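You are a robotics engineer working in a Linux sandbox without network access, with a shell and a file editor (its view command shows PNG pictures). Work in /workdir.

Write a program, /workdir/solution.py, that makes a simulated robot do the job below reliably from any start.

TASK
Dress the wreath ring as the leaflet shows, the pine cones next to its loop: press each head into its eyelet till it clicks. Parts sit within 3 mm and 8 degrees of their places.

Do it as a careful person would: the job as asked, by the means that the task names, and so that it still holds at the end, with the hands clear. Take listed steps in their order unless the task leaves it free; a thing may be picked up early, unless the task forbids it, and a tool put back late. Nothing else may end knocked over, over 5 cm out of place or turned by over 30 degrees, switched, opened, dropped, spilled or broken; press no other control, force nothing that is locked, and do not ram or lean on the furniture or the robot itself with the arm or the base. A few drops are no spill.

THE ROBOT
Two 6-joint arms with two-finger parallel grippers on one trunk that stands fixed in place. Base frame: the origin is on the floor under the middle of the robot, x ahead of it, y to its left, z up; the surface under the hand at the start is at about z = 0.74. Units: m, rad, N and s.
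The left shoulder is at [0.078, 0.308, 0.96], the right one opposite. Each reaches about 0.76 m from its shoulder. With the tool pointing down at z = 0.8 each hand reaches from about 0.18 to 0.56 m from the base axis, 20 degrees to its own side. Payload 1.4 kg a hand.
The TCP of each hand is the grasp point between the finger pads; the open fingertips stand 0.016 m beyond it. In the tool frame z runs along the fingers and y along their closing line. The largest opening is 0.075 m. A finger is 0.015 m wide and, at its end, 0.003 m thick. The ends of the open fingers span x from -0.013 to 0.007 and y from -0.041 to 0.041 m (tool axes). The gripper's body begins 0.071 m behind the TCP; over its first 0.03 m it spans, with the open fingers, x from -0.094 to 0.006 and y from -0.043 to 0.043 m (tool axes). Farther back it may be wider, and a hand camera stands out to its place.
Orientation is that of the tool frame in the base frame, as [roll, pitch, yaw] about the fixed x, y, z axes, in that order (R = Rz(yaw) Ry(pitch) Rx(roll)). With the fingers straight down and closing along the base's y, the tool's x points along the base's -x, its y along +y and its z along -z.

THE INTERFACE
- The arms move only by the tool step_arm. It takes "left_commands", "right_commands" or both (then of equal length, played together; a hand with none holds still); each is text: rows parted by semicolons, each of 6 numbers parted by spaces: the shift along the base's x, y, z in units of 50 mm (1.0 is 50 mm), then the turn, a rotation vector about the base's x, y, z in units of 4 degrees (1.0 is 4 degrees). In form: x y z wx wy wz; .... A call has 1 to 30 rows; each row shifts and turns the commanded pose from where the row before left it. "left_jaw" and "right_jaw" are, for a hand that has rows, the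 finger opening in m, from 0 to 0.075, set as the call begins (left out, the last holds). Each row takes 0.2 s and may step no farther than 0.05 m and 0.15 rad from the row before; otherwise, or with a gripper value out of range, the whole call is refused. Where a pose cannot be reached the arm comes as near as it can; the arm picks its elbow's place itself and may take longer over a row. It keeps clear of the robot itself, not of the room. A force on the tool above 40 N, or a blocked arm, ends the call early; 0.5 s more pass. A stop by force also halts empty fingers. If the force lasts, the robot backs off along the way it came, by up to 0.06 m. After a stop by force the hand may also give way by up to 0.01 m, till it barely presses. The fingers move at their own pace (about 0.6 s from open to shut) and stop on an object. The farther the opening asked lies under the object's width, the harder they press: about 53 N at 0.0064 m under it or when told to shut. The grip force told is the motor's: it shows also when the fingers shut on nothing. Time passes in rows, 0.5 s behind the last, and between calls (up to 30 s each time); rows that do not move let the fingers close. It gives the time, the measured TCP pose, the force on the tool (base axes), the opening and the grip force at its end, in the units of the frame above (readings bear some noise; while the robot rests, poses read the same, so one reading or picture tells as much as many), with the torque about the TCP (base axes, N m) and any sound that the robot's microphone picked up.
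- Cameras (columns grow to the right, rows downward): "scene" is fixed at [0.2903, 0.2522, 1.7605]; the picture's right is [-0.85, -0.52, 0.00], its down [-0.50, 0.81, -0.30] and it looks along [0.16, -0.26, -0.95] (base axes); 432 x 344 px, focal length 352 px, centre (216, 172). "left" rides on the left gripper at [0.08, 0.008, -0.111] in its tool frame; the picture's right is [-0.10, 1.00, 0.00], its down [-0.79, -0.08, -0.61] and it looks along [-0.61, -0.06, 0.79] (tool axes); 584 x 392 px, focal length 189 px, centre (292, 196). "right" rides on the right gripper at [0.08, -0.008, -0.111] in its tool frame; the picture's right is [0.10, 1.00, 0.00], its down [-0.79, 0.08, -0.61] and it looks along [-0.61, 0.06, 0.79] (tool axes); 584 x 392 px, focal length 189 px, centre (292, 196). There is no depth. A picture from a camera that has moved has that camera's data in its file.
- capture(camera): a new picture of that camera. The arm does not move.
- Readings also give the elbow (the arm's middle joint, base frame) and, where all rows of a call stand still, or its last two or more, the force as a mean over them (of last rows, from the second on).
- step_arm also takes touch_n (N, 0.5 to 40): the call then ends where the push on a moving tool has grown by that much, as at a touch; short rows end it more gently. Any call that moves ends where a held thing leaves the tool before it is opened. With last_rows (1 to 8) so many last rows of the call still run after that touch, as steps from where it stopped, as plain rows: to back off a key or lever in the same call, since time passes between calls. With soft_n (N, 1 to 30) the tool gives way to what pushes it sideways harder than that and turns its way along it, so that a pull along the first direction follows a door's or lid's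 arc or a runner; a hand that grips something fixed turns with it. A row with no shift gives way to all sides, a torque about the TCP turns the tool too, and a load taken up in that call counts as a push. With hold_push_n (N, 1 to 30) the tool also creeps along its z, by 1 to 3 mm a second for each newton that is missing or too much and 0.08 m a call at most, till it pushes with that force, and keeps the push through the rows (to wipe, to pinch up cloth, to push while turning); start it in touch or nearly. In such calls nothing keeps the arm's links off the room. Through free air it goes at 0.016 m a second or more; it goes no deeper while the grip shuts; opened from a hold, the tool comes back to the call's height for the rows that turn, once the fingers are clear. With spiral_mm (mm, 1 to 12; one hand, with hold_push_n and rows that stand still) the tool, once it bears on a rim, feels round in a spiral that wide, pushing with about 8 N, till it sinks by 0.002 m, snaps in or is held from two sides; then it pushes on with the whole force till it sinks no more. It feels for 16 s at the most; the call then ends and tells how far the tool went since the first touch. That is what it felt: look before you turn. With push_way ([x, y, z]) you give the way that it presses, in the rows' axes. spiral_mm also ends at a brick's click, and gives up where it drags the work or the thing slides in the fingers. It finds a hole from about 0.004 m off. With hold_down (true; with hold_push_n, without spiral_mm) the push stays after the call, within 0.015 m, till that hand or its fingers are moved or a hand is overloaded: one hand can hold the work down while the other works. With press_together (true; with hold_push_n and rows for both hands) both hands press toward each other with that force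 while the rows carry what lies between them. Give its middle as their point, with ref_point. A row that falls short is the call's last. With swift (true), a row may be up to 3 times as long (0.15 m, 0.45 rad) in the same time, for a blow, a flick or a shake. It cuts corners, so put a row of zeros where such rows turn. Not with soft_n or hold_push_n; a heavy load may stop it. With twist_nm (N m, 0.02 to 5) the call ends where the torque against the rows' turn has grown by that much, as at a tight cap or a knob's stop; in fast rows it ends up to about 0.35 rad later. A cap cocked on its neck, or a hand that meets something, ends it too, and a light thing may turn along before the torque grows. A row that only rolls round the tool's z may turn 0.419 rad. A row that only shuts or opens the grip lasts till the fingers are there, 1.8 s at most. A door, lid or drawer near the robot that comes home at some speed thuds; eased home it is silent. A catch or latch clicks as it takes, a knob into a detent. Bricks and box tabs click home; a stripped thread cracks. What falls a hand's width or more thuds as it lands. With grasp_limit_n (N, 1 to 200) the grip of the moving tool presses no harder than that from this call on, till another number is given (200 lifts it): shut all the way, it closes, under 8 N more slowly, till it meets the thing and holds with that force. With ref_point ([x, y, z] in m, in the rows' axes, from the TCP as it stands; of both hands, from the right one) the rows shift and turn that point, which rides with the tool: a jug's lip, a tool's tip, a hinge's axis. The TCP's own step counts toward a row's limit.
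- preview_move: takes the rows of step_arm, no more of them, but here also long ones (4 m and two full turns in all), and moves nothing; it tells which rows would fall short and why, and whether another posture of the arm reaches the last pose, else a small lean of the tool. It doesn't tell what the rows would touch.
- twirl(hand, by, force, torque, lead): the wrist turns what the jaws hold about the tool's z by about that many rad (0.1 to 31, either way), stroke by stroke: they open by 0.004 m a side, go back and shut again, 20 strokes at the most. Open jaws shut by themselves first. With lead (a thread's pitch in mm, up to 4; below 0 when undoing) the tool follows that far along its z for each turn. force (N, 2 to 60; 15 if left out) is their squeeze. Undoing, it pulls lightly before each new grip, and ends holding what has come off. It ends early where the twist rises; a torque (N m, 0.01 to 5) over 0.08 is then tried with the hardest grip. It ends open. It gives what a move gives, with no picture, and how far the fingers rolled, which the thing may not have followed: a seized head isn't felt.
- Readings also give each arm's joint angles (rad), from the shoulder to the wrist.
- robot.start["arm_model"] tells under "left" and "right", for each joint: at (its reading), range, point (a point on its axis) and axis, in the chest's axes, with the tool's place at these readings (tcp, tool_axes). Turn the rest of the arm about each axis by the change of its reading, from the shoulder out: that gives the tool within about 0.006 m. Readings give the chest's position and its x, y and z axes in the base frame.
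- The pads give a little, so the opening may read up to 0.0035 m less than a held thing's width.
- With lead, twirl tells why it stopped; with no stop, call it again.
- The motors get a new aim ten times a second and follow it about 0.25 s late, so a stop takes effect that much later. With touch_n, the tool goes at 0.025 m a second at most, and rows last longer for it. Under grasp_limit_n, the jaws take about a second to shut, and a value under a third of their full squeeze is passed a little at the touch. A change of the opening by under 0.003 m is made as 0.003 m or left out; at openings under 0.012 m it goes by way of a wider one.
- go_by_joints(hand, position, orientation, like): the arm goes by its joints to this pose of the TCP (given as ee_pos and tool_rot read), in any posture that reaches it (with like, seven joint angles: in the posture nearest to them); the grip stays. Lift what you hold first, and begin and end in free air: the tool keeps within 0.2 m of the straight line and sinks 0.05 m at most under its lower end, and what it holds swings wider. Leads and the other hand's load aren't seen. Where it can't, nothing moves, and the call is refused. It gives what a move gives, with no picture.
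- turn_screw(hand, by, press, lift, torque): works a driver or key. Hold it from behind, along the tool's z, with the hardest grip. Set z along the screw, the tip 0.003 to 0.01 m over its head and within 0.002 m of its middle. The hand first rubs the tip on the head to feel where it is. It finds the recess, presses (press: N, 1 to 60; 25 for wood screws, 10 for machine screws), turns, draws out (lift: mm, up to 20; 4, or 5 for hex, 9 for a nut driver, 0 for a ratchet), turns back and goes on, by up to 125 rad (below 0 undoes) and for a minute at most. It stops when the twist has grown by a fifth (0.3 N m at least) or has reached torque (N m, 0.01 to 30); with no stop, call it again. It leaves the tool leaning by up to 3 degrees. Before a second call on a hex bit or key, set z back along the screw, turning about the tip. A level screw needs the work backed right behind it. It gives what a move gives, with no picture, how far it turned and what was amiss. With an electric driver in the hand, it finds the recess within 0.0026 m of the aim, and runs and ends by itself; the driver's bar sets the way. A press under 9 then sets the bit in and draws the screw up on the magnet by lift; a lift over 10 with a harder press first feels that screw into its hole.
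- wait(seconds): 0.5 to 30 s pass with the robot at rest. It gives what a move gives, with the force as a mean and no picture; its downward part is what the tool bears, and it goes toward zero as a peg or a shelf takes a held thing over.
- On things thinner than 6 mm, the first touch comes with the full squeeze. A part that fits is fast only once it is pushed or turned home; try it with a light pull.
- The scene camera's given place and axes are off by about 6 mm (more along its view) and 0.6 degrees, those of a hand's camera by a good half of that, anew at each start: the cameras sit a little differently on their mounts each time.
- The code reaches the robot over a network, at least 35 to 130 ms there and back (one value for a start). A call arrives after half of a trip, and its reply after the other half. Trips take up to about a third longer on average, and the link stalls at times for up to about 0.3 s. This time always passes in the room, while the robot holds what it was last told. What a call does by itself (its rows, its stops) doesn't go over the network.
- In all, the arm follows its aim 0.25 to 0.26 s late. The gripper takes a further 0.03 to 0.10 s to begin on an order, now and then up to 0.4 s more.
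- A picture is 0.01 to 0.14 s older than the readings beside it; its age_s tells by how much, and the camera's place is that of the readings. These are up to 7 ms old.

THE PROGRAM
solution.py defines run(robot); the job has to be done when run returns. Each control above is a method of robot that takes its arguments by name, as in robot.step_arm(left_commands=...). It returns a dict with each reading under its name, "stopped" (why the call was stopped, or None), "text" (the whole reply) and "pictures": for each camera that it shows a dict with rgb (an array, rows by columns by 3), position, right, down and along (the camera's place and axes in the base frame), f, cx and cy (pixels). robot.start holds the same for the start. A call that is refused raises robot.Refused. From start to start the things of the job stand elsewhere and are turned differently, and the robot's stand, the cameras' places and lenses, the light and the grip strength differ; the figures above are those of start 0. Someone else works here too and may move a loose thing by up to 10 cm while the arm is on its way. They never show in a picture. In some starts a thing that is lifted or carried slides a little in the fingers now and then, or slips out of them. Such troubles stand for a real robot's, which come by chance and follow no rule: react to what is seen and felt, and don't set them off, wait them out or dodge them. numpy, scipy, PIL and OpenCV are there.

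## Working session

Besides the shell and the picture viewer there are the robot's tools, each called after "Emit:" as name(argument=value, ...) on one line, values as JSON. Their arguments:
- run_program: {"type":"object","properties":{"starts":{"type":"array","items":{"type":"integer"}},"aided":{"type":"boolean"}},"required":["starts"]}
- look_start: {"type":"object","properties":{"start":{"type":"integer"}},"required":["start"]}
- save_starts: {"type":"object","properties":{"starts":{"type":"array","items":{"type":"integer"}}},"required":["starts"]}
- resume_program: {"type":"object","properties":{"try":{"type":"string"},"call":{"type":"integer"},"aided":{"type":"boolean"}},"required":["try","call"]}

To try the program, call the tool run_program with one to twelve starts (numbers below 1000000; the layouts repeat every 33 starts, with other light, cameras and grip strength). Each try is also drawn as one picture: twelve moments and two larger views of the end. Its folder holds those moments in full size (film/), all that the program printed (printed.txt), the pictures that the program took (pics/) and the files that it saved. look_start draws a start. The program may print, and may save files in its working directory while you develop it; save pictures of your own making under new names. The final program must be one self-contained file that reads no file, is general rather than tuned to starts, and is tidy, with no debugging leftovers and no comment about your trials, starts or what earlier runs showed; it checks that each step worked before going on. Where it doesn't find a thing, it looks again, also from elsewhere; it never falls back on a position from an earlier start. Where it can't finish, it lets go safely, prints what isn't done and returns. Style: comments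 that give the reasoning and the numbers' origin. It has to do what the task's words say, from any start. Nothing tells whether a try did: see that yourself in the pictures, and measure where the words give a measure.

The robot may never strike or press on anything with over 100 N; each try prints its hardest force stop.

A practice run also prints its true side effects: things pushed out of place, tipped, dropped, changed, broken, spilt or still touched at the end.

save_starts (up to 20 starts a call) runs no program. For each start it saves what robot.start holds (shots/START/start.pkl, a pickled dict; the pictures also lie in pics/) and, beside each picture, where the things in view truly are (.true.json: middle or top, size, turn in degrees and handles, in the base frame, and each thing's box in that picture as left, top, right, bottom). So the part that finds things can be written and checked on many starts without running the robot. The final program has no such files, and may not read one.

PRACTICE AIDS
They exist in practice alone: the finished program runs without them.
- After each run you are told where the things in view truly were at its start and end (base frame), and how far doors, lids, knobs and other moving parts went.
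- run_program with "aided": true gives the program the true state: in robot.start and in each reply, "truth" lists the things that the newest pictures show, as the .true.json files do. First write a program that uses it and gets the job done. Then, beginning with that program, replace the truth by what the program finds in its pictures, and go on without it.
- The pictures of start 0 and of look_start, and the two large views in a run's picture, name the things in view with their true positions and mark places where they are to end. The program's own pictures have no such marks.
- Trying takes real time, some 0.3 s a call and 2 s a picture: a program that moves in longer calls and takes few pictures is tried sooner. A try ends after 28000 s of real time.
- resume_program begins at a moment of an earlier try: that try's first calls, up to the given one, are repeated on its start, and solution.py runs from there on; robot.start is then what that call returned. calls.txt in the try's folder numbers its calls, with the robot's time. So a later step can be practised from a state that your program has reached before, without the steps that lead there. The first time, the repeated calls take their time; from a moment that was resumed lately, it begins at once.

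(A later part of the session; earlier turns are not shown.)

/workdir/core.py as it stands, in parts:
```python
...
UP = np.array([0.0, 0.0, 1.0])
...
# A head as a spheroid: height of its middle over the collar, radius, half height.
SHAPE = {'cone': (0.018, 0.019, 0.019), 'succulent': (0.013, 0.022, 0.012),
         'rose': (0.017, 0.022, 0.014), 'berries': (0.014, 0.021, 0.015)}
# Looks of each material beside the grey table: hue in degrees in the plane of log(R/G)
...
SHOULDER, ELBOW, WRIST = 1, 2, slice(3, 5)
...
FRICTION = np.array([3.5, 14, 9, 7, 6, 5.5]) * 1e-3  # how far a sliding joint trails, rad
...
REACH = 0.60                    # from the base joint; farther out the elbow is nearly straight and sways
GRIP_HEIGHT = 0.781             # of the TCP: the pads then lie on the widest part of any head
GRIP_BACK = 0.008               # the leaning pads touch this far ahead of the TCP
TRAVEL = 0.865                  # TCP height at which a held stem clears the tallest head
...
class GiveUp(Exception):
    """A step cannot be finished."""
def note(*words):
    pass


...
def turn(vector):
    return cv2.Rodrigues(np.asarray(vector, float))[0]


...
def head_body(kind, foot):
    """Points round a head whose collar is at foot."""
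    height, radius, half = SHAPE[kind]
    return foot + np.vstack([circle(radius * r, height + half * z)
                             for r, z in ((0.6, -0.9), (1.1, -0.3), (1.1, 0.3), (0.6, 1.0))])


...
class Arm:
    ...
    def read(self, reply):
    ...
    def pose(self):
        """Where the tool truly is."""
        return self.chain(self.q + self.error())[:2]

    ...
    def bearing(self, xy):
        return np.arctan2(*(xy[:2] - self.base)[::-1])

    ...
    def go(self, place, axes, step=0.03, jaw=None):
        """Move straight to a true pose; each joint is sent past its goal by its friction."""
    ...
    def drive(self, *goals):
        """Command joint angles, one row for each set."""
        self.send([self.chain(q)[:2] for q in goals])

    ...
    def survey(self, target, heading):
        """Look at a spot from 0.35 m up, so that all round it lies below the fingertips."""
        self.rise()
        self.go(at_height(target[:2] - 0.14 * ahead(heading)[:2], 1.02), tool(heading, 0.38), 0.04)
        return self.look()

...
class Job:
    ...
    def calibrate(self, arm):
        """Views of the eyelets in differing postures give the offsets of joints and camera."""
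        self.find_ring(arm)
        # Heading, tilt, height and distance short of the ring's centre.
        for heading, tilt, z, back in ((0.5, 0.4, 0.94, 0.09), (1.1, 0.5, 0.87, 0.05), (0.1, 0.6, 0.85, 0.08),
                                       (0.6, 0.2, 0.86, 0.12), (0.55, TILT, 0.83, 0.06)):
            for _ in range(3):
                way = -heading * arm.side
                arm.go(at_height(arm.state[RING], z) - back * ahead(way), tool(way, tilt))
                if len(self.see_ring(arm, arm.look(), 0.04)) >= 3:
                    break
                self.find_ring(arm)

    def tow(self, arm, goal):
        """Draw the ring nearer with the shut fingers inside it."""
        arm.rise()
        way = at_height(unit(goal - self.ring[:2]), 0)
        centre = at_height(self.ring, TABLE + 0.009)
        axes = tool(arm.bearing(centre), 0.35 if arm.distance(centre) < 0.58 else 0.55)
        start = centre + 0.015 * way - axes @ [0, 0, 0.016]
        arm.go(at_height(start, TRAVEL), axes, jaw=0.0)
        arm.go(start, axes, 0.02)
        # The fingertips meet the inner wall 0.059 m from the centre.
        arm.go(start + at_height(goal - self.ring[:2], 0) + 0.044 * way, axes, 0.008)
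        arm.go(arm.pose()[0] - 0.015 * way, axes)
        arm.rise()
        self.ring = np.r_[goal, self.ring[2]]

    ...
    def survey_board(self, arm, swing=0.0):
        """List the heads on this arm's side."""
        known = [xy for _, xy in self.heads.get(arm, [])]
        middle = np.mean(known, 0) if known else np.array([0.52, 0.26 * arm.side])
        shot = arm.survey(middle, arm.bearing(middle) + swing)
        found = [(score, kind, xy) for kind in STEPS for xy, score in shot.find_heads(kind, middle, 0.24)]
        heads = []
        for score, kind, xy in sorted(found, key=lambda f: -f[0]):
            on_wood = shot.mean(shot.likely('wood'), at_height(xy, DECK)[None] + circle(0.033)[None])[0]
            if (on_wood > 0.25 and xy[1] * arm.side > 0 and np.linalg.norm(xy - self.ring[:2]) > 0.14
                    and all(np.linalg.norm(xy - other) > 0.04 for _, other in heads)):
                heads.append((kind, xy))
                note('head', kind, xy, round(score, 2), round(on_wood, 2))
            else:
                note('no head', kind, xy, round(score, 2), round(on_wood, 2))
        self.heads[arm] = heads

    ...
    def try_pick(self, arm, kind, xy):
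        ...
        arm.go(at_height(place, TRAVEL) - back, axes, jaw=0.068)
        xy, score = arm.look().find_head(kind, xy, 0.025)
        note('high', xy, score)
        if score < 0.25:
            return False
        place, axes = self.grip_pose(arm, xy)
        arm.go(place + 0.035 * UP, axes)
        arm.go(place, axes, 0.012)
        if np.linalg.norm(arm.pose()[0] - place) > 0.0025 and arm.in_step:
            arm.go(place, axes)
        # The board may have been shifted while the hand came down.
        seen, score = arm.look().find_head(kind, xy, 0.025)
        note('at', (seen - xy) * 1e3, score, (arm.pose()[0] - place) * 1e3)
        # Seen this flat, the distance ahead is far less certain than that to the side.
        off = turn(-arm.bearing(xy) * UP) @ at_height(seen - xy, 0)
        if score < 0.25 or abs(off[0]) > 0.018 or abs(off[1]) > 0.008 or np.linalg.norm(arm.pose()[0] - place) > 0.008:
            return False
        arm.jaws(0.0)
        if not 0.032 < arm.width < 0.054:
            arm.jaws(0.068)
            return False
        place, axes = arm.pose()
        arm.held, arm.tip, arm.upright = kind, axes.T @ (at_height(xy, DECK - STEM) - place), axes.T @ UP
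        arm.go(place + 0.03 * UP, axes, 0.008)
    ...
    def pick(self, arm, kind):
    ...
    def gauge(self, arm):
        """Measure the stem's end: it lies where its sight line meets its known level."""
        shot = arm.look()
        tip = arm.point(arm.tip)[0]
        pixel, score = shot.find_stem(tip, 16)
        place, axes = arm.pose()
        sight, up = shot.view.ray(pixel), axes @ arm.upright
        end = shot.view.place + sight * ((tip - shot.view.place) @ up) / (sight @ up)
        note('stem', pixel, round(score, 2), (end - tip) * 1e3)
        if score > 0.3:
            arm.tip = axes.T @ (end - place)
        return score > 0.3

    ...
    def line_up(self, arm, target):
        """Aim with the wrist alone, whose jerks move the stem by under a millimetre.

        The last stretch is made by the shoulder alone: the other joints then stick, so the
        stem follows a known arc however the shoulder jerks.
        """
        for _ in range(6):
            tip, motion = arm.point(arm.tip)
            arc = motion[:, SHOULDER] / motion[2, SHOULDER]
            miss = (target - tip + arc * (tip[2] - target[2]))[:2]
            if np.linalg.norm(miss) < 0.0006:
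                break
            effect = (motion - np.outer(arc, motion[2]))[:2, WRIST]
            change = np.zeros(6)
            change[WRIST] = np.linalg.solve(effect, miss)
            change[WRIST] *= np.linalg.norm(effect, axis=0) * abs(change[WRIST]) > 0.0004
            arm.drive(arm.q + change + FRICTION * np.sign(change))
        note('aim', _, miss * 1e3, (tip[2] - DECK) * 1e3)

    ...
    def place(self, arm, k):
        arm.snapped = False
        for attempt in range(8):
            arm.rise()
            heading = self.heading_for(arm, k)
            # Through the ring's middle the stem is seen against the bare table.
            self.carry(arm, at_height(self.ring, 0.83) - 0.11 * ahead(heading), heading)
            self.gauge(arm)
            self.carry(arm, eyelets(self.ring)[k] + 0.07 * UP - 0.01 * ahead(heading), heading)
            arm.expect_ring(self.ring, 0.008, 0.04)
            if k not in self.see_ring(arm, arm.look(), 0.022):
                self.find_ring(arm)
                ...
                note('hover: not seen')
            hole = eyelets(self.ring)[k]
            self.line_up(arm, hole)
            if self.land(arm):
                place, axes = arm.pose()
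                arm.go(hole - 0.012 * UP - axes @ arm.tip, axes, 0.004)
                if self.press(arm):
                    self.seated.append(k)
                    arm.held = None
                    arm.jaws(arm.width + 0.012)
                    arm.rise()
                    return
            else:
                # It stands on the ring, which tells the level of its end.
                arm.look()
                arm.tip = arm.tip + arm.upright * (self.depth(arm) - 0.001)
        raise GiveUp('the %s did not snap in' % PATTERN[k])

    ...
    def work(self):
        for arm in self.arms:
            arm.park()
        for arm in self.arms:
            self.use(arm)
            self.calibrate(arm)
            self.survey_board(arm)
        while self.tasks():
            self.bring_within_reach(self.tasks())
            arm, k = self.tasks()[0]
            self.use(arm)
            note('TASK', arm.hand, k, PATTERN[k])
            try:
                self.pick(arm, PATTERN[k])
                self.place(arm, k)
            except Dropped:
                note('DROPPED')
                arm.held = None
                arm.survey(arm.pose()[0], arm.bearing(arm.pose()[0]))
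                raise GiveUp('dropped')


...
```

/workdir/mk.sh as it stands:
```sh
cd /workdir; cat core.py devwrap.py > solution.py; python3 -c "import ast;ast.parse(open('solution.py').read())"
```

```bash
cd /workdir && python3 - <<'E'
s=open('core.py').read()
s=s.replace("""SHAPE = {'cone': (0.018, 0.019, 0.019), 'succulent': (0.013, 0.022, 0.012),
         'rose': (0.017, 0.022, 0.014), 'berries': (0.014, 0.021, 0.015)}""","""SHAPE = {'cone': (0.013, 0.019, 0.019), 'succulent': (0.0095, 0.022, 0.012),
         'rose': (0.015, 0.022, 0.014), 'berries': (0.012, 0.021, 0.015)}""")
s=s.replace("((0.6, -0.9), (1.1, -0.3), (1.1, 0.3), (0.6, 1.0))","((0.6, -0.7), (1.1, -0.2), (1.1, 0.5), (0.6, 1.3))")
s=s.replace("GRIP_HEIGHT = 0.781 ","GRIP_HEIGHT = 0.7795").replace("GRIP_BACK = 0.008 ","GRIP_BACK = 0.005 ")
s=s.replace("""        if np.linalg.norm(arm.pose()[0] - place) > 0.0025 and arm.in_step:
            arm.go(place, axes)
""","""        for _ in range(3):
            off = arm.pose()[0] - place
            if not arm.in_step or (np.linalg.norm(off[:2]) < 0.003 and abs(off[2]) < 0.0018):
                break
            note('settle', off * 1e3)
            arm.go(place, axes)
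""")
s=s.replace("abs(off[0]) > 0.018","abs(off[0] - 0.004) > 0.018")
s=s.replace("note('stem', pixel, round(score, 2), (end - tip) * 1e3)","note('stem', arm.held, pixel, round(score, 2), turn(-arm.bearing(tip) * UP) @ (end - tip) * 1e3, arm.width)")
s=s.replace("            arm.drive(arm.q + change + FRICTION * np.sign(change))\n","            q0 = arm.q\n            arm.drive(arm.q + change + FRICTION * np.sign(change))\n            note('want', change[WRIST] * 1e3, 'got', (arm.q - q0) * 1e3)\n")
s=s.replace("""        arm.go(start, axes, 0.02)
""","""        arm.go(start, axes, 0.02)
        note('hook', arm.pose()[0] - start, arm.reply[arm.hand + '_wrist_force'])
""").replace("""+ 0.044 * way, axes, 0.008)
""","""+ 0.054 * way, axes, 0.008)
        note('towed', arm.pose()[0] + axes @ [0, 0, 0.016], arm.reply[arm.hand + '_wrist_force'])
""").replace("TABLE + 0.009)","TABLE + 0.01)")
s=s.replace("""                arm.held = None
                arm.survey(arm.pose()[0], arm.bearing(arm.pose()[0]))
                raise GiveUp('dropped')
""","""                arm.held = None
                if arm.snapped:
                    self.seated.append(k)
                    continue
                arm.survey(arm.pose()[0], arm.bearing(arm.pose()[0]))
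                raise GiveUp('dropped')
""").replace("""            try:
                self.pick(""","""            try:
                arm.snapped = False
                self.pick(""")
s=s.replace("                note('no head', kind, xy, round(score, 2), round(on_wood, 2))","                on_wood > 0.1 and note('no head', kind, xy, round(score, 2), round(on_wood, 2))")
open('core.py','w').write(s)
E
sh mk.sh
```

```text
(no output)
```

Emit:
run_program(starts=[2], aided=true)

```text
start 2: the program ran to its end; ended at 490 s after 396 calls; force stops 0; side effects: wr rose is still touched; picture: runs/016_start2/film.png
truly, at the start (base frame, m): wreath ring middle [0.567, 0.012, 0.753], turned -87.0 degrees; cream rose middle [0.601, 0.249, 0.766], turned 42.0 degrees; teal succulent middle [0.501, 0.293, 0.765], turned -69.0 degrees; red berry cluster middle [0.4, -0.277, 0.766], turned 173.0 degrees; cream rose middle [0.395, -0.201, 0.766], turned 136.0 degrees; teal succulent middle [0.478, -0.272, 0.765], turned -113.0 degrees; pine cone middle [0.528, 0.221, 0.77], turned -32.0 degrees; pine cone middle [0.551, -0.191, 0.77], turned -76.0 degrees; teal succulent middle [0.674, 0.276, 0.765], turned 116.0 degrees; cream rose middle [0.473, -0.196, 0.766], turned -150.0 degrees; red berry cluster middle [0.647, 0.347, 0.766], turned 79.0 degrees; teal succulent middle [0.574, 0.32, 0.765], turned 5.0 degrees; small leaf ring middle [0.488, 0.487, 0.751], turned -44.0 degrees; drilled board middle [0.476, -0.234, 0.749], turned -86.0 degrees; medium petal ring middle [0.49, 0.624, 0.754], turned 25.0 degrees; drilled board middle [0.587, 0.284, 0.749], turned -69.0 degrees
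truly, at the end (base frame, m): wreath ring middle [0.501, 0.137, 0.764], turned -136.0 degrees; cream rose middle [0.621, 0.258, 0.774], turned 63.0 degrees; teal succulent middle [0.593, 0.153, 0.78], turned -143.0 degrees; red berry cluster middle [0.399, -0.277, 0.766], turned 172.0 degrees; cream rose middle [0.419, 0.219, 0.781], turned 146.0 degrees; teal succulent middle [0.483, 0.046, 0.767], turned -138.0 degrees; pine cone middle [0.58, 0.097, 0.781], turned -100.0 degrees; pine cone middle [0.539, 0.057, 0.776], turned -107.0 degrees; teal succulent middle [0.392, 0.17, 0.774], turned 24.0 degrees; cream rose middle [0.333, -0.312, 0.956], turned -168.0 degrees; red berry cluster middle [0.647, 0.346, 0.766], turned 79.0 degrees; teal succulent middle [0.47, 0.246, 0.784], turned -80.0 degrees; drilled board middle [0.475, -0.234, 0.749], turned -87.0 degrees; small leaf ring middle [0.488, 0.487, 0.751], turned -44.0 degrees; square post middle [0.514, -0.482, 0.751], turned -90.0 degrees; drilled board middle [0.587, 0.282, 0.749], turned -69.0 degrees
Stopped: the rose did not snap in
Not pressed in: rose, berries, berries, rose
```

```bash
cd /workdir && grep -v "head \|want\|HEARD\| ring [0-9]" runs/016_start2/notes.txt | cut -c1-110 | cut -d' ' -f2- | sed 's/  */ /g' | head -170
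```

```text
 7.4 #0 find_ring [ 0.57 -0.0065 0.0698] 0.9 0.4268
27.0 #7 find_ring [0.5696 0.0491 0.2094] 0.8003 0.5561
31.9 #8 moving [ 0.0813 -0.0079 -0.1101]
39.2 #11 moving [ 0.0809 -0.0076 -0.11 ]
43.9 #13 tow [0.5403 0.0086 0.0463] [ 0.4853 -0.0064]
51.8 #13 hook [-0.0025 -0.0007 -0.0034] [-3.3, -1.9, 0.2]
55.1 #13 towed [ 0.4357 -0.018 0.7583] [3.3, 2.0, 0.1]
59.5 #14 find_ring [ 0.4958 -0.0094 0.1047] 0.9 0.6487
59.5 #14 TASK right 10 cone
62.0 #15 high [ 0.539 -0.197] 0.6481
64.4 #15 settle [-1.8 -4.6 -1.6]
65.2 #16 at [5. 2.] 0.6287 [ 0.2 -1.9 1.1]
68.7 #17 stem cone [294.9 148.7] 0.82 [ 2.2 0.1 -0. ] 0.0405
72.1 #18 stem cone [294.9 147.6] 0.79 [-2.1 0.4 0. ] 0.0405
77.7 #20 aim 2 [-0.1349 0.4708] 13.2
78.9 #20 land -0.1616
80.1 #20 land 5.4
83.7 #20 press 14 False 9.8
86.3 #20 press 18 False 9.4
89.3 #20 press 22 True 12.2
95.8 #20 TASK left 0 cone
98.0 #21 high [0.517 0.215] 0.5972
#22 at [10. -3.] 0.5639 [-1.2 -0. -1.4]
#23 stem cone [286.3 154.8] 0.9 [-1.3 -0.4 0. ] 0.0399
#24 stem cone [286.3 154.6] 0.73 [0.4573 0.0513 0.0001] 0.0399
#26 aim 5 [ 0.4986 -0.4607] 5.8
#26 land 7.0
#26 press 14 False 7.7
#26 press 18 True 11.6
#26 TASK left 1 succulent
#27 high [0.491 0.287] 0.8151
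#27 settle [-1. 0.8 -3.3]
#27 settle [-1.2 0.9 -2.1]
#28 at [6. 0.] 0.7273 [-0.2997 -0.2071 -0.886 ]
#29 stem succulent [285.3 150.2] 0.89 [ 1.3 -1.1 -0. ] 0.0468
#30 stem succulent [285.3 150. ] 0.76 [-0.8601 -0.3393 0.0027] 0.0468
#32 aim 4 [0.1506 0.019 ] 20.9
#32 land 5.3
#32 press 14 False 12.0
#32 press 18 False 12.1
#32 press 22 True 12.9
#32 TASK left 4 succulent
#33 high [0.564 0.315] 0.822
#33 settle [ 0.4 -1.5 -2.5]
#34 at [6. 0.] 0.66 [ 1.5 -1.4 -1. ]
#35 stem succulent [285.2 153.3] 0.87 [ 2.6 -2.2 -0. ] 0.0477
#36 stem succulent [285.2 152.5] 0.76 [-0.8321 -0.3571 0.0052] 0.0477
#38 aim 2 [-0.2613 -0.142 ] 12.4
#38 land 4.8
#38 press 14 False 12.9
#38 press 18 False 13.0
#38 press 22 True 13.9
#38 TASK left 6 succulent
#39 high [0.665 0.271] 0.8211
#40 at [ 8. -2.] 0.677 [ 1.3 -1.5 -1. ]
#41 stem succulent [285.3 151.8] 0.9 [ 0.5 -3.7 -0. ] 0.0477
#42 stem succulent [285.3 151.4] 0.78 [-1.9 0.7 0. ] 0.0477
#44 aim 1 [-0.0374 0.3133] 14.0
#44 land -0.4546
#44 land -0.4136
#46 stem succulent [285.3 151.3] 0.77 [ 2.3 -0.7 -0. ] 0.0477
#48 aim 4 [ 0.0921 -0.5181] 17.1
#48 land 5.3
#48 press 14 False 11.6
#48 press 18 False 12.1
#48 press 22 True 13.5
#48 TASK right 9 succulent
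#49 high [ 0.463 -0.278] 0.8092
#50 at [3. 0.] 0.6353 [-2.2 -0.4 -0.2]
#51 stem succulent [292. 155.] 0.77 [ 0.9 -0.7 -0. ] 0.0477
#52 stem succulent [291.9 154.3] 0.78 [-1.3 0.3 0. ] 0.0477
#54 aim 3 [-0.0818 -0.2861] 12.2
#54 land 5.4
#54 press 14 False 9.6
#54 press 18 False 10.6
#54 press 22 True 12.2
#54 TASK right 5 rose
#55 high [ 0.382 -0.205] 0.4995
#55 settle [-5. -2. 1.2]
#55 settle [-0.4 -0.2 2.1]
#56 at [-6. -6.] 0.3873 [-1.3 -0.8 1.4]
#57 stem rose [292.6 151.2] 0.79 [ 1.6 -0.6 -0. ] 0.0471
#58 stem rose [292.7 149.9] 0.87 [-1.6 -1.7 -0. ] 0.0471
#60 aim 5 [ 0.3992 -0.116 ] 14.4
#60 land 2.1
#60 land 8.7
#60 press 14 False 10.6
#60 press 18 False 10.5
#60 press 22 False 10.8
#60 press 26 True 12.7
#60 TASK right 8 rose
#61 high [ 0.463 -0.2 ] 0.5753
#61 settle [-3.6 -4.5 -1.2]
#61 settle [-0.2 -3.4 0.8]
#61 settle [-0.5 -3.5 -0. ]
#62 at [-6. -4.] 0.4505 [-0.8 -2.8 0. ]
#63 stem rose [296.4 152.1] 0.81 [1.5 0.4 0. ] 0.0456
#64 stem rose [296.5 151.5] 0.77 [-0.9 0.2 0. ] 0.0456
#66 aim 4 [0.469 0.0778] 17.4
#66 land 2.1
#66 land 2.6
#68 stem rose [296.5 151.4] 0.78 [-3.2 0.9 0. ] 0.0456
#70 aim 5 [0.7696 0.1783] 14.4
#70 land 0.4073
#70 land 1.0
#72 stem rose [296.4 151.5] 0.75 [ 0.5971 -0.0804 -0.0021] 0.0456
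#74 aim 5 [1.4 1.6] 10.6
#74 land 0.2069
#74 land 0.4341
#76 stem rose [296.5 151.4] 0.76 [-0.0109 -0.1578 -0.0016] 0.0456
#78 aim 5 [-0.4761 0.2238] 12.1
#78 land 3.2
#78 land 7.6
#78 press 14 False 9.1
#78 press 18 False 8.5
#78 press 22 False 8.5
#78 press 26 False 8.7
#78 press 30 False 8.1
#78 press 34 False 8.6
#79 stem rose [295.1 161.1] 0.57 [16.2 -2.7 -1.4] 0.0456
#80 ring: no match
#81 find_ring [0.5809 0.1284 0.733 ] 0.4347 0.0285
#82 find_ring [0.6 0.1 2. ] 0.499 0.1903
#83 stem rose [296.4 150.8] 0.62 [-11.7 12.9 -0.1] 0.0456
#83 unreachable [0.6511 0.1473 0.8623] 0.559
#83 stop stopped in row 12 (right hand): the arm was blocked (hand on something outside); the commanded 
#83 moving [ 0.0793 -0.008 -0.1134]
#84 ring: no match
#84 unreachable [0.4219 0.0325 0.865 ] 0.051
#84 unreachable [ 0.5 -0. 1. ] 0.0854
#85 find_ring [0.5149 0.1929 0.0698] 0.8005 0.0667
#85 unreachable [0.4 0.1 1. ] 0.1685
#86 find_ring [0.5 0.1 1.6] 0.4478 0.0962
#86 unreachable [0.3947 0.0592 0.865 ] 0.0283
#86 unreachable [0.5 0.1 1. ] 0.1429
#86 moving [ 0.0812 -0.0074 -0.11 ]
#87 find_ring [ 0.5169 0.1664 -0.8727] 0.658 0.0685
#87 unreachable [0.45 0.0235 0.865 ] 0.09
#87 unreachable [0.4 0.1 1. ] 0.0729
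#88 find_ring [ 0.5164 0.1814 -0.8727] 0.8379 0.0173
#88 unreachable [0.5 0.1 1. ] 0.0809
#89 find_ring [0.5 0.2 1.3] 0.7403 0.0096
#89 unreachable [0.4 0.2 1. ] 0.2893
#90 find_ring [ 0.5114 0.1869 -0.4887] 0.6431 0.2991
#90 unreachable [0.3423 0.1079 0.865 ] 0.1172
#91 stem rose [299.7 148.6] 0.89 [-2.7 2.3 0. ] 0.0456
#92 ring: no match
#92 unreachable [0.5 0.1 1. ] 0.0878
#93 find_ring [ 0.5979 0.2114 -0.5236] 0.4959 0.0678
#93 unreachable [0.5 0.1 1. ] 0.269
#93 moving [ 0.0814 -0.0076 -0.1095]
#94 find_ring [0.5 0.2 1.8] 0.4566 0.0812
#94 unreachable [0.4081 0.0286 0.865 ] 0.1061
#94 unreachable [0.5 0.1 1. ] 0.233
#94 moving [ 0.0815 -0.0075 -0.1098]
#95 find_ring [ 0.5064 0.1714 -0.7679] 0.8199 0.8894
#95 moving [ 0.0784 -0.0075 -0.112 ]
#96 stem rose [300.7 147.8] 0.65 [-2.5 0.8 -0. ] 0.0453
#98 aim 0 [0.107 0.4799] 7.3
#98 land 4.3
#98 land 5.7
#98 press 14 False 8.2
#98 press 18 False 8.3
#98 press 22 False 8.6
#98 press 26 False 8.8
#98 press 30 False 8.5
#98 stop stopped in row 10 (right hand): the arm was blocked (hand on something outside); the commanded 
#98 press 34 False 10.0
```

```bash
cd /workdir; ls; wc -l core.py; sed -n 1,480p core.py
```

```text
__pycache__
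chk.py
col.py
core.py
dev1.py
dev2.py
dev3.py
dev4.py
dev5.py
dev6.py
dev7.py
dev8.py
devwrap.py
exp_ins.py
kin.py
lay.py
lay2.py
lib.py
m.pkl
m2.pkl
mk.sh
off.py
pics
runs
sheet.py
shots
solution.py
start0
t.py
v
920 core.py
"""Dress the wreath ring: press eleven heads into their eyelets in the leaflet's order.

Everything is found with the hand cameras.  The ring's eyelets double as a calibration
target, because the joint readings are off by some degrees.  Units: m, rad, N.
"""
import cv2
import numpy as np
from scipy import ndimage
from scipy.spatial.transform import Rotation

UP = np.array([0.0, 0.0, 1.0])

# ---------------------------------------------------------------- the kit
TABLE = 0.74
DECK = 0.758            # top of the eyelets, and of the boards that the heads stand in
STEM = 0.014            # length of a stem below its collar
EYELET_RADIUS = 0.102   # the eyelets form a regular 11-gon, the loop between two of them
EYELET_ANGLES = (np.arange(11) + 0.5) * 2 * np.pi / 11
# The leaflet's view from above, counter-clockwise from the loop, and its steps 2 to 5.
PATTERN = ['cone', 'succulent', 'rose', 'berries', 'succulent', 'rose',
           'succulent', 'berries', 'rose', 'succulent', 'cone']
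STEPS = ['cone', 'succulent', 'rose', 'berries']
# A head as a spheroid: height of its middle over the collar, radius, half height.
SHAPE = {'cone': (0.013, 0.019, 0.019), 'succulent': (0.0095, 0.022, 0.012),
         'rose': (0.015, 0.022, 0.014), 'berries': (0.012, 0.021, 0.015)}
# Looks of each material beside the grey table: hue in degrees in the plane of log(R/G)
# and log(G/B), then the ranges of saturation, log brightness and roughness.
MATERIALS = {
    'table': (0, (0, 0), (-1.4, 0.6), (0, 0.025)),
    'finger': (0, (0, 0), (-4, -1.2), (0, 0.04)),
    'wood': (58, (0.14, 0.9), (-1.4, 0.6), (0, 0.025)),
    'cone': (36, (0.13, 0.6), (-3.5, -0.6), (0.05, 9)),
    'rose': (77, (0.13, 0.4), (-2.0, 0.3), (0.04, 9)),
    'succulent': (178, (0.2, 0.8), (-3.5, -0.6), (0.03, 9)),
    'berries': (-2, (0.6, 2.2), (-3.5, -0.3), (0, 9)),
    'leaf': (176, (0.1, 0.5), (-0.6, 0.4), (0, 9)),
    'band': (128, (0.12, 0.4), (-1.5, 0.4), (0, 9)),
    'stem': (118, (0.35, 0.9), (-2.5, 0.1), (0, 9)),
}

# ---------------------------------------------------------------- the arm
JOINTS = [0, 1, 3, 4, 5, 6]     # the third reading is a placeholder
SHOULDER, ELBOW, WRIST = 1, 2, slice(3, 5)
STIFFNESS = np.array([80, 80, 80, 10, 10, 10.0])    # N m per rad of command ahead of a joint
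FRICTION = np.array([3.5, 14, 9, 7, 6, 5.5]) * 1e-3  # how far a sliding joint trails, rad
BACKLASH = 0.0025               # play of the base joint to either side
# Leaning the tool forward gives reach and shows the camera the stem under a held head;
# much more lean would lower the camera onto the other heads.
TILT = 0.61
REACH = 0.60                    # from the base joint; farther out the elbow is nearly straight and sways
GRIP_HEIGHT = 0.7795            # of the TCP: the pads then lie on the widest part of any head
GRIP_BACK = 0.005               # the leaning pads touch this far ahead of the TCP
TRAVEL = 0.865                  # TCP height at which a held stem clears the tallest head
# The filter's state: joint offsets, camera mount, offsets that vary with posture, ring pose.
OFFSET, MOUNT, LOCAL, RING = slice(0, 6), slice(6, 12), slice(12, 18), slice(18, 21)
LOCAL_SD = np.array([1.5, 1, 1.5, 2, 2.5, 2.5]) * 1e-3


class Dropped(Exception):
    """The held head has left the fingers."""


class GiveUp(Exception):
    """A step cannot be finished."""


def note(*words):
    pass


# ---------------------------------------------------------------- geometry
def turn(vector):
    return cv2.Rodrigues(np.asarray(vector, float))[0]


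def turn_of(matrix):
    return Rotation.from_matrix(matrix).as_rotvec()


def nearest_rotation(columns):
    u, _, vt = np.linalg.svd(np.array(columns).T)
    return u @ vt


def unit(v):
    return v / np.linalg.norm(v, axis=-1, keepdims=True)


def ahead(heading):
    return np.array([np.cos(heading), np.sin(heading), 0.0])


def tool(heading, tilt):
    """Fingers leaning towards the heading, closing level and across it, camera behind."""
    return turn(heading * UP) @ turn([0, -tilt, 0]) @ np.diag([-1.0, 1.0, -1.0])


def circle(radius, z=0.0, count=16):
    a = np.arange(count) * 2 * np.pi / count
    return np.c_[radius * np.cos(a), radius * np.sin(a), np.full(count, z)]


def grid(half, step):
    a = np.arange(-round(half / step), round(half / step) + 1) * step
    return np.stack(np.meshgrid(a, a, indexing='ij'), -1)


def at_height(xy, z):
    xy = np.asarray(xy, float)[..., :2]
    return np.concatenate([xy, np.full(xy.shape[:-1] + (1,), z)], -1)


def eyelets(ring):
    a = EYELET_ANGLES + ring[2]
    return at_height(ring[:2] + EYELET_RADIUS * np.c_[np.cos(a), np.sin(a)], DECK)


def head_body(kind, foot):
    """Points round a head whose collar is at foot."""
    height, radius, half = SHAPE[kind]
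    return foot + np.vstack([circle(radius * r, height + half * z)
                             for r, z in ((0.6, -0.7), (1.1, -0.2), (1.1, 0.5), (0.6, 1.3))])


class View:
    """A pinhole camera at a pose."""

    def __init__(self, picture, place, axes):
        self.place, self.axes, self.f = place, axes, picture['f']
        self.centre = np.array([picture['cx'], picture['cy']]) - 0.5

    def pixel(self, points):
        q = (points - self.place) @ self.axes
        return q[..., :2] / np.maximum(q[..., 2:], 1e-3) * self.f + self.centre

    def ray(self, pixels):
        return at_height((pixels - self.centre) / self.f, 1.0) @ self.axes.T

    def on_level(self, pixels, z):
        d = self.ray(pixels)
        return self.place + d * (z - self.place[2]) / d[..., 2:]

    def paint(self, mask, points):
        """Blank the outline of a convex body in a mask."""
        if ((points - self.place) @ self.axes[:, 2]).min() > 0.01:
            hull = cv2.convexHull(np.clip(self.pixel(points), -3000, 3000).round().astype(np.int32))
            cv2.fillConvexPoly(mask, hull, 0)


def sample(image, pixels, how=cv2.INTER_LINEAR):
    """The image at any array of pixel positions; zero outside of it."""
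    flat = pixels.reshape(-1, pixels.shape[-2], 2).astype(np.float32)
    return cv2.remap(image, flat, None, how).reshape(pixels.shape[:-1] + image.shape[2:])


# ---------------------------------------------------------------- seeing
def table_colour(rgb, view):
    """Log colour of the table, which fills most of the working area: the white balance."""
    area = at_height(grid(0.22, 0.004) + [0.5, 0.6 * view.place[1]], TABLE)
    colours = np.log(sample(rgb, view.pixel(area)).reshape(-1, 3) + 4)
    colours = colours[colours[:, 1] > np.log(70)]     # not the black hand, nor off the picture
    grey = np.median(colours, 0)
    for spread in (0.08, 0.04):
        grey = np.median(colours[np.linalg.norm(np.diff(colours - grey), axis=1) < spread], 0)
    return grey.astype(np.float32)


def materials(rgb, grey):
    """For each material, how likely each pixel shows it."""
    log = np.log(cv2.GaussianBlur(rgb, (0, 0), 0.7) + 4) - grey
    light = log[..., 1]
    red, yellow = log[..., 0] - light, light - log[..., 2]
    # A median of gradients is large on petals and scales, but not along a single edge.
    slope = np.clip(500 * np.hypot(*np.gradient(light)), 0, 255).astype(np.uint8)
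    rough = cv2.medianBlur(slope, 9).astype(np.float32) / 500
    noise = 0.018 + 0.012 * np.exp(-0.7 * light)       # dark pixels have noisy colour
    likely = []
    for hue, saturation, brightness, roughness in MATERIALS.values():
        c, s = float(np.cos(np.radians(hue))), float(np.sin(np.radians(hue)))
        t = np.clip(red * c + yellow * s, *saturation)
        misfit = (((red - t * c) ** 2 + (yellow - t * s) ** 2) / (noise + 0.07 * t) ** 2
                  + ((light - np.clip(light, *brightness)) / 0.25) ** 2
                  + np.minimum(((rough - np.clip(rough, *roughness)) / 0.012) ** 2, 5))
        likely.append(np.exp(-0.5 * misfit))
    return dict(zip(MATERIALS, likely / (sum(likely) + 0.01)))


def disc(inner, outer, step):
    """Averaging kernel over a disc or an annulus."""
    r = np.linalg.norm(grid(outer + step, step), axis=2)
    k = np.clip((outer - r) / step + 0.5, 0, 1) * (np.clip((r - inner) / step + 0.5, 0, 1) if inner else 1)
    return (k / k.sum()).astype(np.float32)


def average(image, inner, outer, step):
    return cv2.filter2D(image, -1, disc(inner, outer, step))


class Shot:
    """One picture of a hand camera; clear is 1 where the hand does not hide the scene."""

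    def __init__(self, rgb, view, clear, grey):
        self.rgb, self.view, self.clear, self.grey = rgb, view, clear, grey
        self._likely = None

    def likely(self, *names):
        if self._likely is None:
            self._likely = materials(self.rgb, self.grey)
        return sum(self._likely[name] for name in names)

    def mean(self, image, points):
        """Mean over each set of points that is in view; it fades if under half of them are."""
        both = sample(np.dstack([image * self.clear, self.clear]), self.view.pixel(points)).mean(-2)
        return both[..., 0] / np.maximum(both[..., 1], 0.5)

    def head_scores(self, kind, middles):
        """How well a head's outline round each middle is filled with its colour, and no more."""
        _, radius, half = SHAPE[kind]
        sight = unit(middles - self.view.place)
        across = unit(np.cross(sight, UP))
        upward = np.cross(across, sight) * np.sqrt(half ** 2 + (radius ** 2 - half ** 2) * sight[..., 2:] ** 2)
        colour = self.likely(kind, 'leaf', 'stem') if kind == 'succulent' else self.likely(kind)

        def rings(*sizes):
            c = np.vstack([circle(size, count=24) for size in sizes])
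            return self.mean(colour, middles[..., None, :] + c[:, :1] * radius * across[..., None, :]
                             + c[:, 1:2] * upward[..., None, :])
        return rings(0.35, 0.6, 0.8, 0.93) - rings(1.07, 1.2, 1.35)

    def find_head(self, kind, near, within, level=DECK):
        middles = at_height(near[:2] + grid(within, 0.001), level + SHAPE[kind][0])
        scores = ndimage.gaussian_filter(self.head_scores(kind, middles), 1)
        best = np.unravel_index(scores.argmax(), scores.shape)
        return middles[best][:2], scores[best]

    def find_heads(self, kind, near, within):
        middles = at_height(near[:2] + grid(within, 0.004), DECK + SHAPE[kind][0])
        scores = self.head_scores(kind, middles)
        peaks = (scores == ndimage.maximum_filter(scores, 15)) & (scores > 0.25)
        return list(zip(middles[peaks][:, :2], scores[peaks]))

    def find_ring(self, near, seated):
        """Rough pose of the ring, and the evidence for its place and for its turn."""
        green = self.likely('band', 'leaf', 'succulent', 'stem')
        bare = self.likely('table')
        centres = at_height(near[:2] + grid(0.2, 0.005), 0)[..., None, :]
        scores = (self.mean(green + self.likely('cone', 'rose', 'berries'),
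                            centres + np.vstack([circle(r, DECK, 36) for r in (0.085, 0.102, 0.12)]))
                  - self.mean(1 - bare, centres + circle(0.035, TABLE)) / 2
                  - self.mean(green, centres + circle(0.155, TABLE + 0.01, 36)) / 2)
        centre = centres[np.unravel_index(scores.argmax(), scores.shape)]
        # The loop is a cream cord round a bare eye, 0.13 to 0.18 m from the centre.
        loop = np.array([0.157, 0, DECK]) + circle(1, count=24) * [0.021, 0.012, 0]
        beside = np.array([0.157, 0, DECK]) + circle(1, count=24) * [0.034, 0.024, 0]
        cream = self.likely('rose', 'wood', 'cone')
        yaws = np.radians(np.arange(-180, 180, 2))
        turns = np.array([turn(yaw * UP).T for yaw in yaws])
        centres = (centre + at_height(grid(0.009, 0.003), 0).reshape(-1, 3))[:, None, None]
        evidence = self.mean(cream, centres + loop @ turns) - self.mean(cream, centres + beside @ turns)
        for k in seated:
            spot = eyelets(np.zeros(3))[k] + circle(0.01, SHAPE[PATTERN[k]][0], 8)
            evidence = evidence + 0.3 * self.mean(self.likely(PATTERN[k]), centres + spot @ turns)
        i, j = np.unravel_index(evidence.argmax(), evidence.shape)
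        rival = evidence[:, np.cos(yaws - yaws[j]) < np.cos(0.35)].max()
        return np.r_[(centre[0, :2] + centres[i, 0, 0, :2]) / 2, yaws[j]], scores.max(), evidence[i, j] - rival

    def eyelet_candidates(self, centre):
        """Pixels of brass-red spots 14 mm wide amid even green, the clearest first."""
        step = 0.001
        points = at_height(centre[:2] + grid(0.16, step), DECK)
        pixels = self.view.pixel(points)
        top = sample(self.rgb, pixels)
        spot, round_it = average(top, 0, 0.007, step) + 4, average(top, 0.009, 0.013, step) + 4

        def red(colour):
            return np.log(colour[..., 0] / colour[..., 1]) - self.grey[0] + self.grey[1]
        fine = cv2.GaussianBlur(red(top + 6), (0, 0), 1)
        spread = average(fine ** 2, 0.009, 0.013, step) - average(fine, 0.009, 0.013, step) ** 2
        score = red(spot) - red(round_it) - 0.7 * np.sqrt(np.maximum(spread, 0))
        score[(red(round_it) > -0.01) | (average(sample(self.clear, pixels), 0, 0.007, step) < 0.95)] = 0
        peaks = (score == ndimage.maximum_filter(score, 15)) & (score > 0.03)
        order = np.argsort(-score[peaks])[:20]
        return pixels[peaks][order], score[peaks][order]

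    def eyelet_pixel(self, view, point):
        """Centre of the brass rim near a point, from the contrast across its outer edge."""
        step, reach = 0.0004, 7
        top = sample(np.sqrt(self.rgb), view.pixel(at_height(point[:2] + grid(0.014, step), DECK)), cv2.INTER_CUBIC)
        top = np.dstack([4 * (top[..., 0] - top[..., 1]), 1.5 * (top[..., 1] - top[..., 2]), 0.7 * top.mean(2)])
        edge = average(top, 0.005, 0.007, step) - average(top, 0.0072, 0.0095, step)
        edge[..., 0] = np.maximum(edge[..., 0], 0)
        middle = slice(len(top) // 2 - reach, len(top) // 2 + reach + 1)
        s = (edge ** 2).sum(2)[middle, middle]
        i, j = np.unravel_index(s.argmax(), s.shape)
        if min(i, j) == 0 or max(i, j) == 2 * reach:
            return None

        def vertex(left, mid, right):
            return 0.5 * (left - right) / (left - 2 * mid + right)
        return view.pixel(point + step * np.array([i - reach + vertex(*s[i - 1:i + 2, j]),
                                                   j - reach + vertex(*s[i, j - 1:j + 2]), 0]))

    def find_stem(self, tip, reach):
        """Pixel of the end of an upright stem (6.4 mm thick, chamfered) expected near tip."""
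        view = self.view
        body = tip + np.vstack([circle(0.0022), circle(0.0032, 0.001), circle(0.0032, 0.02)])
        hull = cv2.convexHull(view.pixel(body).astype(np.float32))[:, 0]
        hull = np.vstack([hull, hull[:1]]) - view.pixel(tip)
        length = np.r_[0, np.cumsum(np.linalg.norm(np.diff(hull, axis=0), axis=1))]

        def outline(shift):
            t = (np.arange(0, length[-1]) + shift) % length[-1]
            return np.c_[np.interp(t, length, hull[:, 0]), np.interp(t, length, hull[:, 1])]
        edge = outline(0)
        normal = unit((outline(0.7) - outline(-0.7))[:, ::-1] * [1, -1])
        normal *= np.sign(((edge - edge.mean(0)) * normal).sum(1, keepdims=True))
        up = view.pixel(tip + 0.006 * UP) - view.pixel(tip)      # the head hides the rest
        edge, normal = edge[edge @ up < up @ up], normal[edge @ up < up @ up]
        end = normal @ unit(up) < -0.5
        weight = np.where(end, 0.5 / end.sum(), 0.5 / (~end).sum())

        def across(image, centres, out):
            return sample(image, centres[:, None] + edge + out * normal)
        green = self.likely('stem') + 0.5 * self.likely('band')
        centres = view.pixel(tip) + grid(reach, 0.5).reshape(-1, 2)
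        score = (across(green, centres, -1.5) + across(green, centres, -3)
                 - across(green, centres, 1.5) - across(green, centres, 3)) @ weight / 2
        centres = centres[score.argmax()] + grid(1.5, 0.1).reshape(-1, 2)
        root = np.sqrt(self.rgb + 2)
        contrast = np.linalg.norm(across(root, centres, 0.7) - across(root, centres, -0.7), axis=2) ** 0.7
        return centres[(contrast @ weight).argmax()], score.max()


# ---------------------------------------------------------------- one arm
class Arm:
    """An arm with its camera: kinematics, a Kalman filter for their errors, and moves."""

    def __init__(self, robot, hand):
        self.robot, self.hand, self.side = robot, hand, 1 if hand == 'left' else -1
        model, chest = robot.start['arm_model'][hand], np.array(robot.start['chest position'])
        self.zero, self.limits = np.array(model['at'])[JOINTS], np.array(model['range'])[JOINTS]
        self.pivots, self.axes = (model['point'] + chest)[JOINTS], unit(np.array(model['axis'])[JOINTS])
        self.tcp0, self.tool0 = model['tcp'] + chest, nearest_rotation(model['tool_axes'])
        self.base = self.pivots[0, :2]
        self.state = np.zeros(21)
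        # Spreads: the wrist reads some degrees off, the camera sits some mm and 0.3 degrees off.
        self.cov = np.diag(np.r_[0.008, 0.012, 0.015, 0.03, 0.03, 0.05, [0.004] * 3, [0.003] * 3,
                                 LOCAL_SD, 0.05, 0.05, 0.3] ** 2)
        self.q = self.q_seen = np.array(robot.start[hand + '_joint angles'])[JOINTS]
        self.play = np.zeros(6)
        self.grey = self.held = None
        self.snapped = False
        self.read(robot.start)
        self.command, self.in_step = self.reading, False

    # -- kinematics
    def chain(self, q):
        """TCP, tool axes, and each joint's axis and pivot at these joint angles."""
        rotation, shift, axes, pivots = np.eye(3), np.zeros(3), [], []
        for axis, pivot, angle in zip(self.axes, self.pivots, q - self.zero):
            axes.append(rotation @ axis)
            pivots.append(rotation @ pivot + shift)
            rotation = rotation @ turn(axis * angle)
            shift = pivots[-1] - rotation @ pivot
        return rotation @ self.tcp0 + shift, rotation @ self.tool0, np.array(axes), np.array(pivots)

    def joints_for(self, place, axes, seed=None):
        """Joint angles for a pose, and by how much they miss it."""
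        q, weight = self.q if seed is None else seed, np.array([1, 1, 1, 0.2, 0.2, 0.2])
        lowest = self.limits[:, 0] + 0.3 * (np.arange(6) == ELBOW)     # never a straight elbow
        for _ in range(40):
            p, r, joint_axes, pivots = self.chain(q)
            miss = np.r_[place - p, turn_of(axes @ r.T)] * weight
            if np.linalg.norm(miss) < 1e-6:
                break
            jac = np.c_[np.cross(joint_axes, p - pivots), joint_axes].T * weight[:, None]
            step = np.linalg.solve(jac.T @ jac + 1e-5 * np.eye(6), jac.T @ miss)
            q = np.clip(q + step * min(1, 0.4 / (abs(step).max() + 1e-9)), lowest, self.limits[:, 1])
        return q, np.linalg.norm(miss)

    def read(self, reply):
        self.reply, self.width = reply, reply[self.hand + '_width']
        self.reading = (np.array(reply[self.hand + '_ee_pos']),
                        Rotation.from_euler('xyz', reply[self.hand + '_tool_rot']).as_matrix())
        # The pose reads steadier than the joint angles do, so take the angles from it.
        told = np.array(reply[self.hand + '_joint angles'])[JOINTS]
        q = self.joints_for(*self.reading, told)[0]
        q = q if abs(q - told).max() < 0.012 else told
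        if abs(q[0] - self.q[0]) > 0.0006:
            self.play[0] = np.clip(self.play[0] - q[0] + self.q[0], -BACKLASH, BACKLASH)
        self.q = q
        self.snapped |= 'snap' in reply['text']

    def error(self, state=None):
        state = self.state if state is None else state
        return state[OFFSET] + state[LOCAL] + self.play

    def pose(self):
        """Where the tool truly is."""
        return self.chain(self.q + self.error())[:2]

    def point(self, tip):
        """A point given in the tool frame, and its motion for a turn of each joint."""
        p, r, axes, pivots = self.chain(self.q + self.error())
        return p + r @ tip, np.cross(axes, p + r @ tip - pivots).T

    def bearing(self, xy):
        return np.arctan2(*(xy[:2] - self.base)[::-1])

    def distance(self, xy):
        return np.linalg.norm(xy[:2] - self.base)

    # -- moves
    def send(self, poses, jaw=None):
        rows = []
        for place, axes in poses:
            shift, swing = place - self.command[0], turn_of(axes @ self.command[1].T)
            parts = int(max(np.linalg.norm(shift) / 0.049, np.linalg.norm(swing) / 0.145)) + 1   # a row's limits
            rows += [' '.join('%.5f' % v for v in np.r_[shift / 0.05, swing / np.radians(4)] / parts)] * parts
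            self.command = place, axes
        for first in range(0, len(rows), 30):
            order = {self.hand + '_commands': ';'.join(rows[first:first + 30])}
            if jaw is not None:
                order[self.hand + '_jaw'] = jaw
            self.read(self.robot.step_arm(**order))
            if self.reply['stopped'] or 'commanded pose is now' in self.reply['text']:
                note('stop', self.reply['stopped'])
                self.command, self.in_step = self.reading, False
                break
        if self.held and self.width < 0.025:
            raise Dropped

    def resync(self):
        """Rows are relative, and after a stop their origin is known to some mm only."""
        if not self.in_step:
            place, axes = self.reading
            self.read(self.robot.go_by_joints(
                hand=self.hand, position=list(place), like=self.reply[self.hand + '_joint angles'],
                orientation=list(Rotation.from_matrix(axes).as_euler('xyz'))))
            self.command, self.in_step = (place, axes), True

    def go(self, place, axes, step=0.03, jaw=None):
        """Move straight to a true pose; each joint is sent past its goal by its friction."""
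        goal, miss = self.joints_for(np.asarray(place, float), axes, self.q + self.error())
        if miss > 0.001:
            note('unreachable', place, miss)
        goal = goal - self.error()
        way = goal - self.q
        place, axes = self.chain(goal + FRICTION * np.sign(way) * (abs(way) > 0.3 * FRICTION))[:2]
        p, r = self.command
        swing = turn_of(axes @ r.T)
        count = int(max(np.linalg.norm(place - p) / step, np.linalg.norm(swing) / 0.12,
                        abs(way[ELBOW]) / 0.15)) + 1
        shares = np.arange(1, count + 1) / count
        if goal[ELBOW] < 0.9:     # near full stretch the elbow swings far and settles late
            shares = np.r_[shares[:-1], 1 - np.array([0.6, 0.3, 0.1, 0, 0]) / count]
        self.send([(p + (place - p) * t, turn(swing * t) @ r) for t in shares], jaw)

    def drive(self, *goals):
        """Command joint angles, one row for each set."""
        self.send([self.chain(q)[:2] for q in goals])

    def jaws(self, opening):
        self.send([self.command] * 4, opening)

    def rise(self, z=TRAVEL):
        place, axes = self.pose()
        if place[2] < z - 0.01:
            back = max(self.distance(place) - REACH, 0) * ahead(self.bearing(place))
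            if back.any() and place[2] < GRIP_HEIGHT + 0.02:
                self.go(place + 0.03 * UP, axes, 0.012)
            self.go(at_height(place - back, z), axes, 0.02)
        self.resync()

    def park(self):
        self.rise()
        self.go([0.33, 0.32 * self.side, 0.97], tool(0.1 * self.side, 0.4))

    # -- looks
    def view(self, state=None):
```

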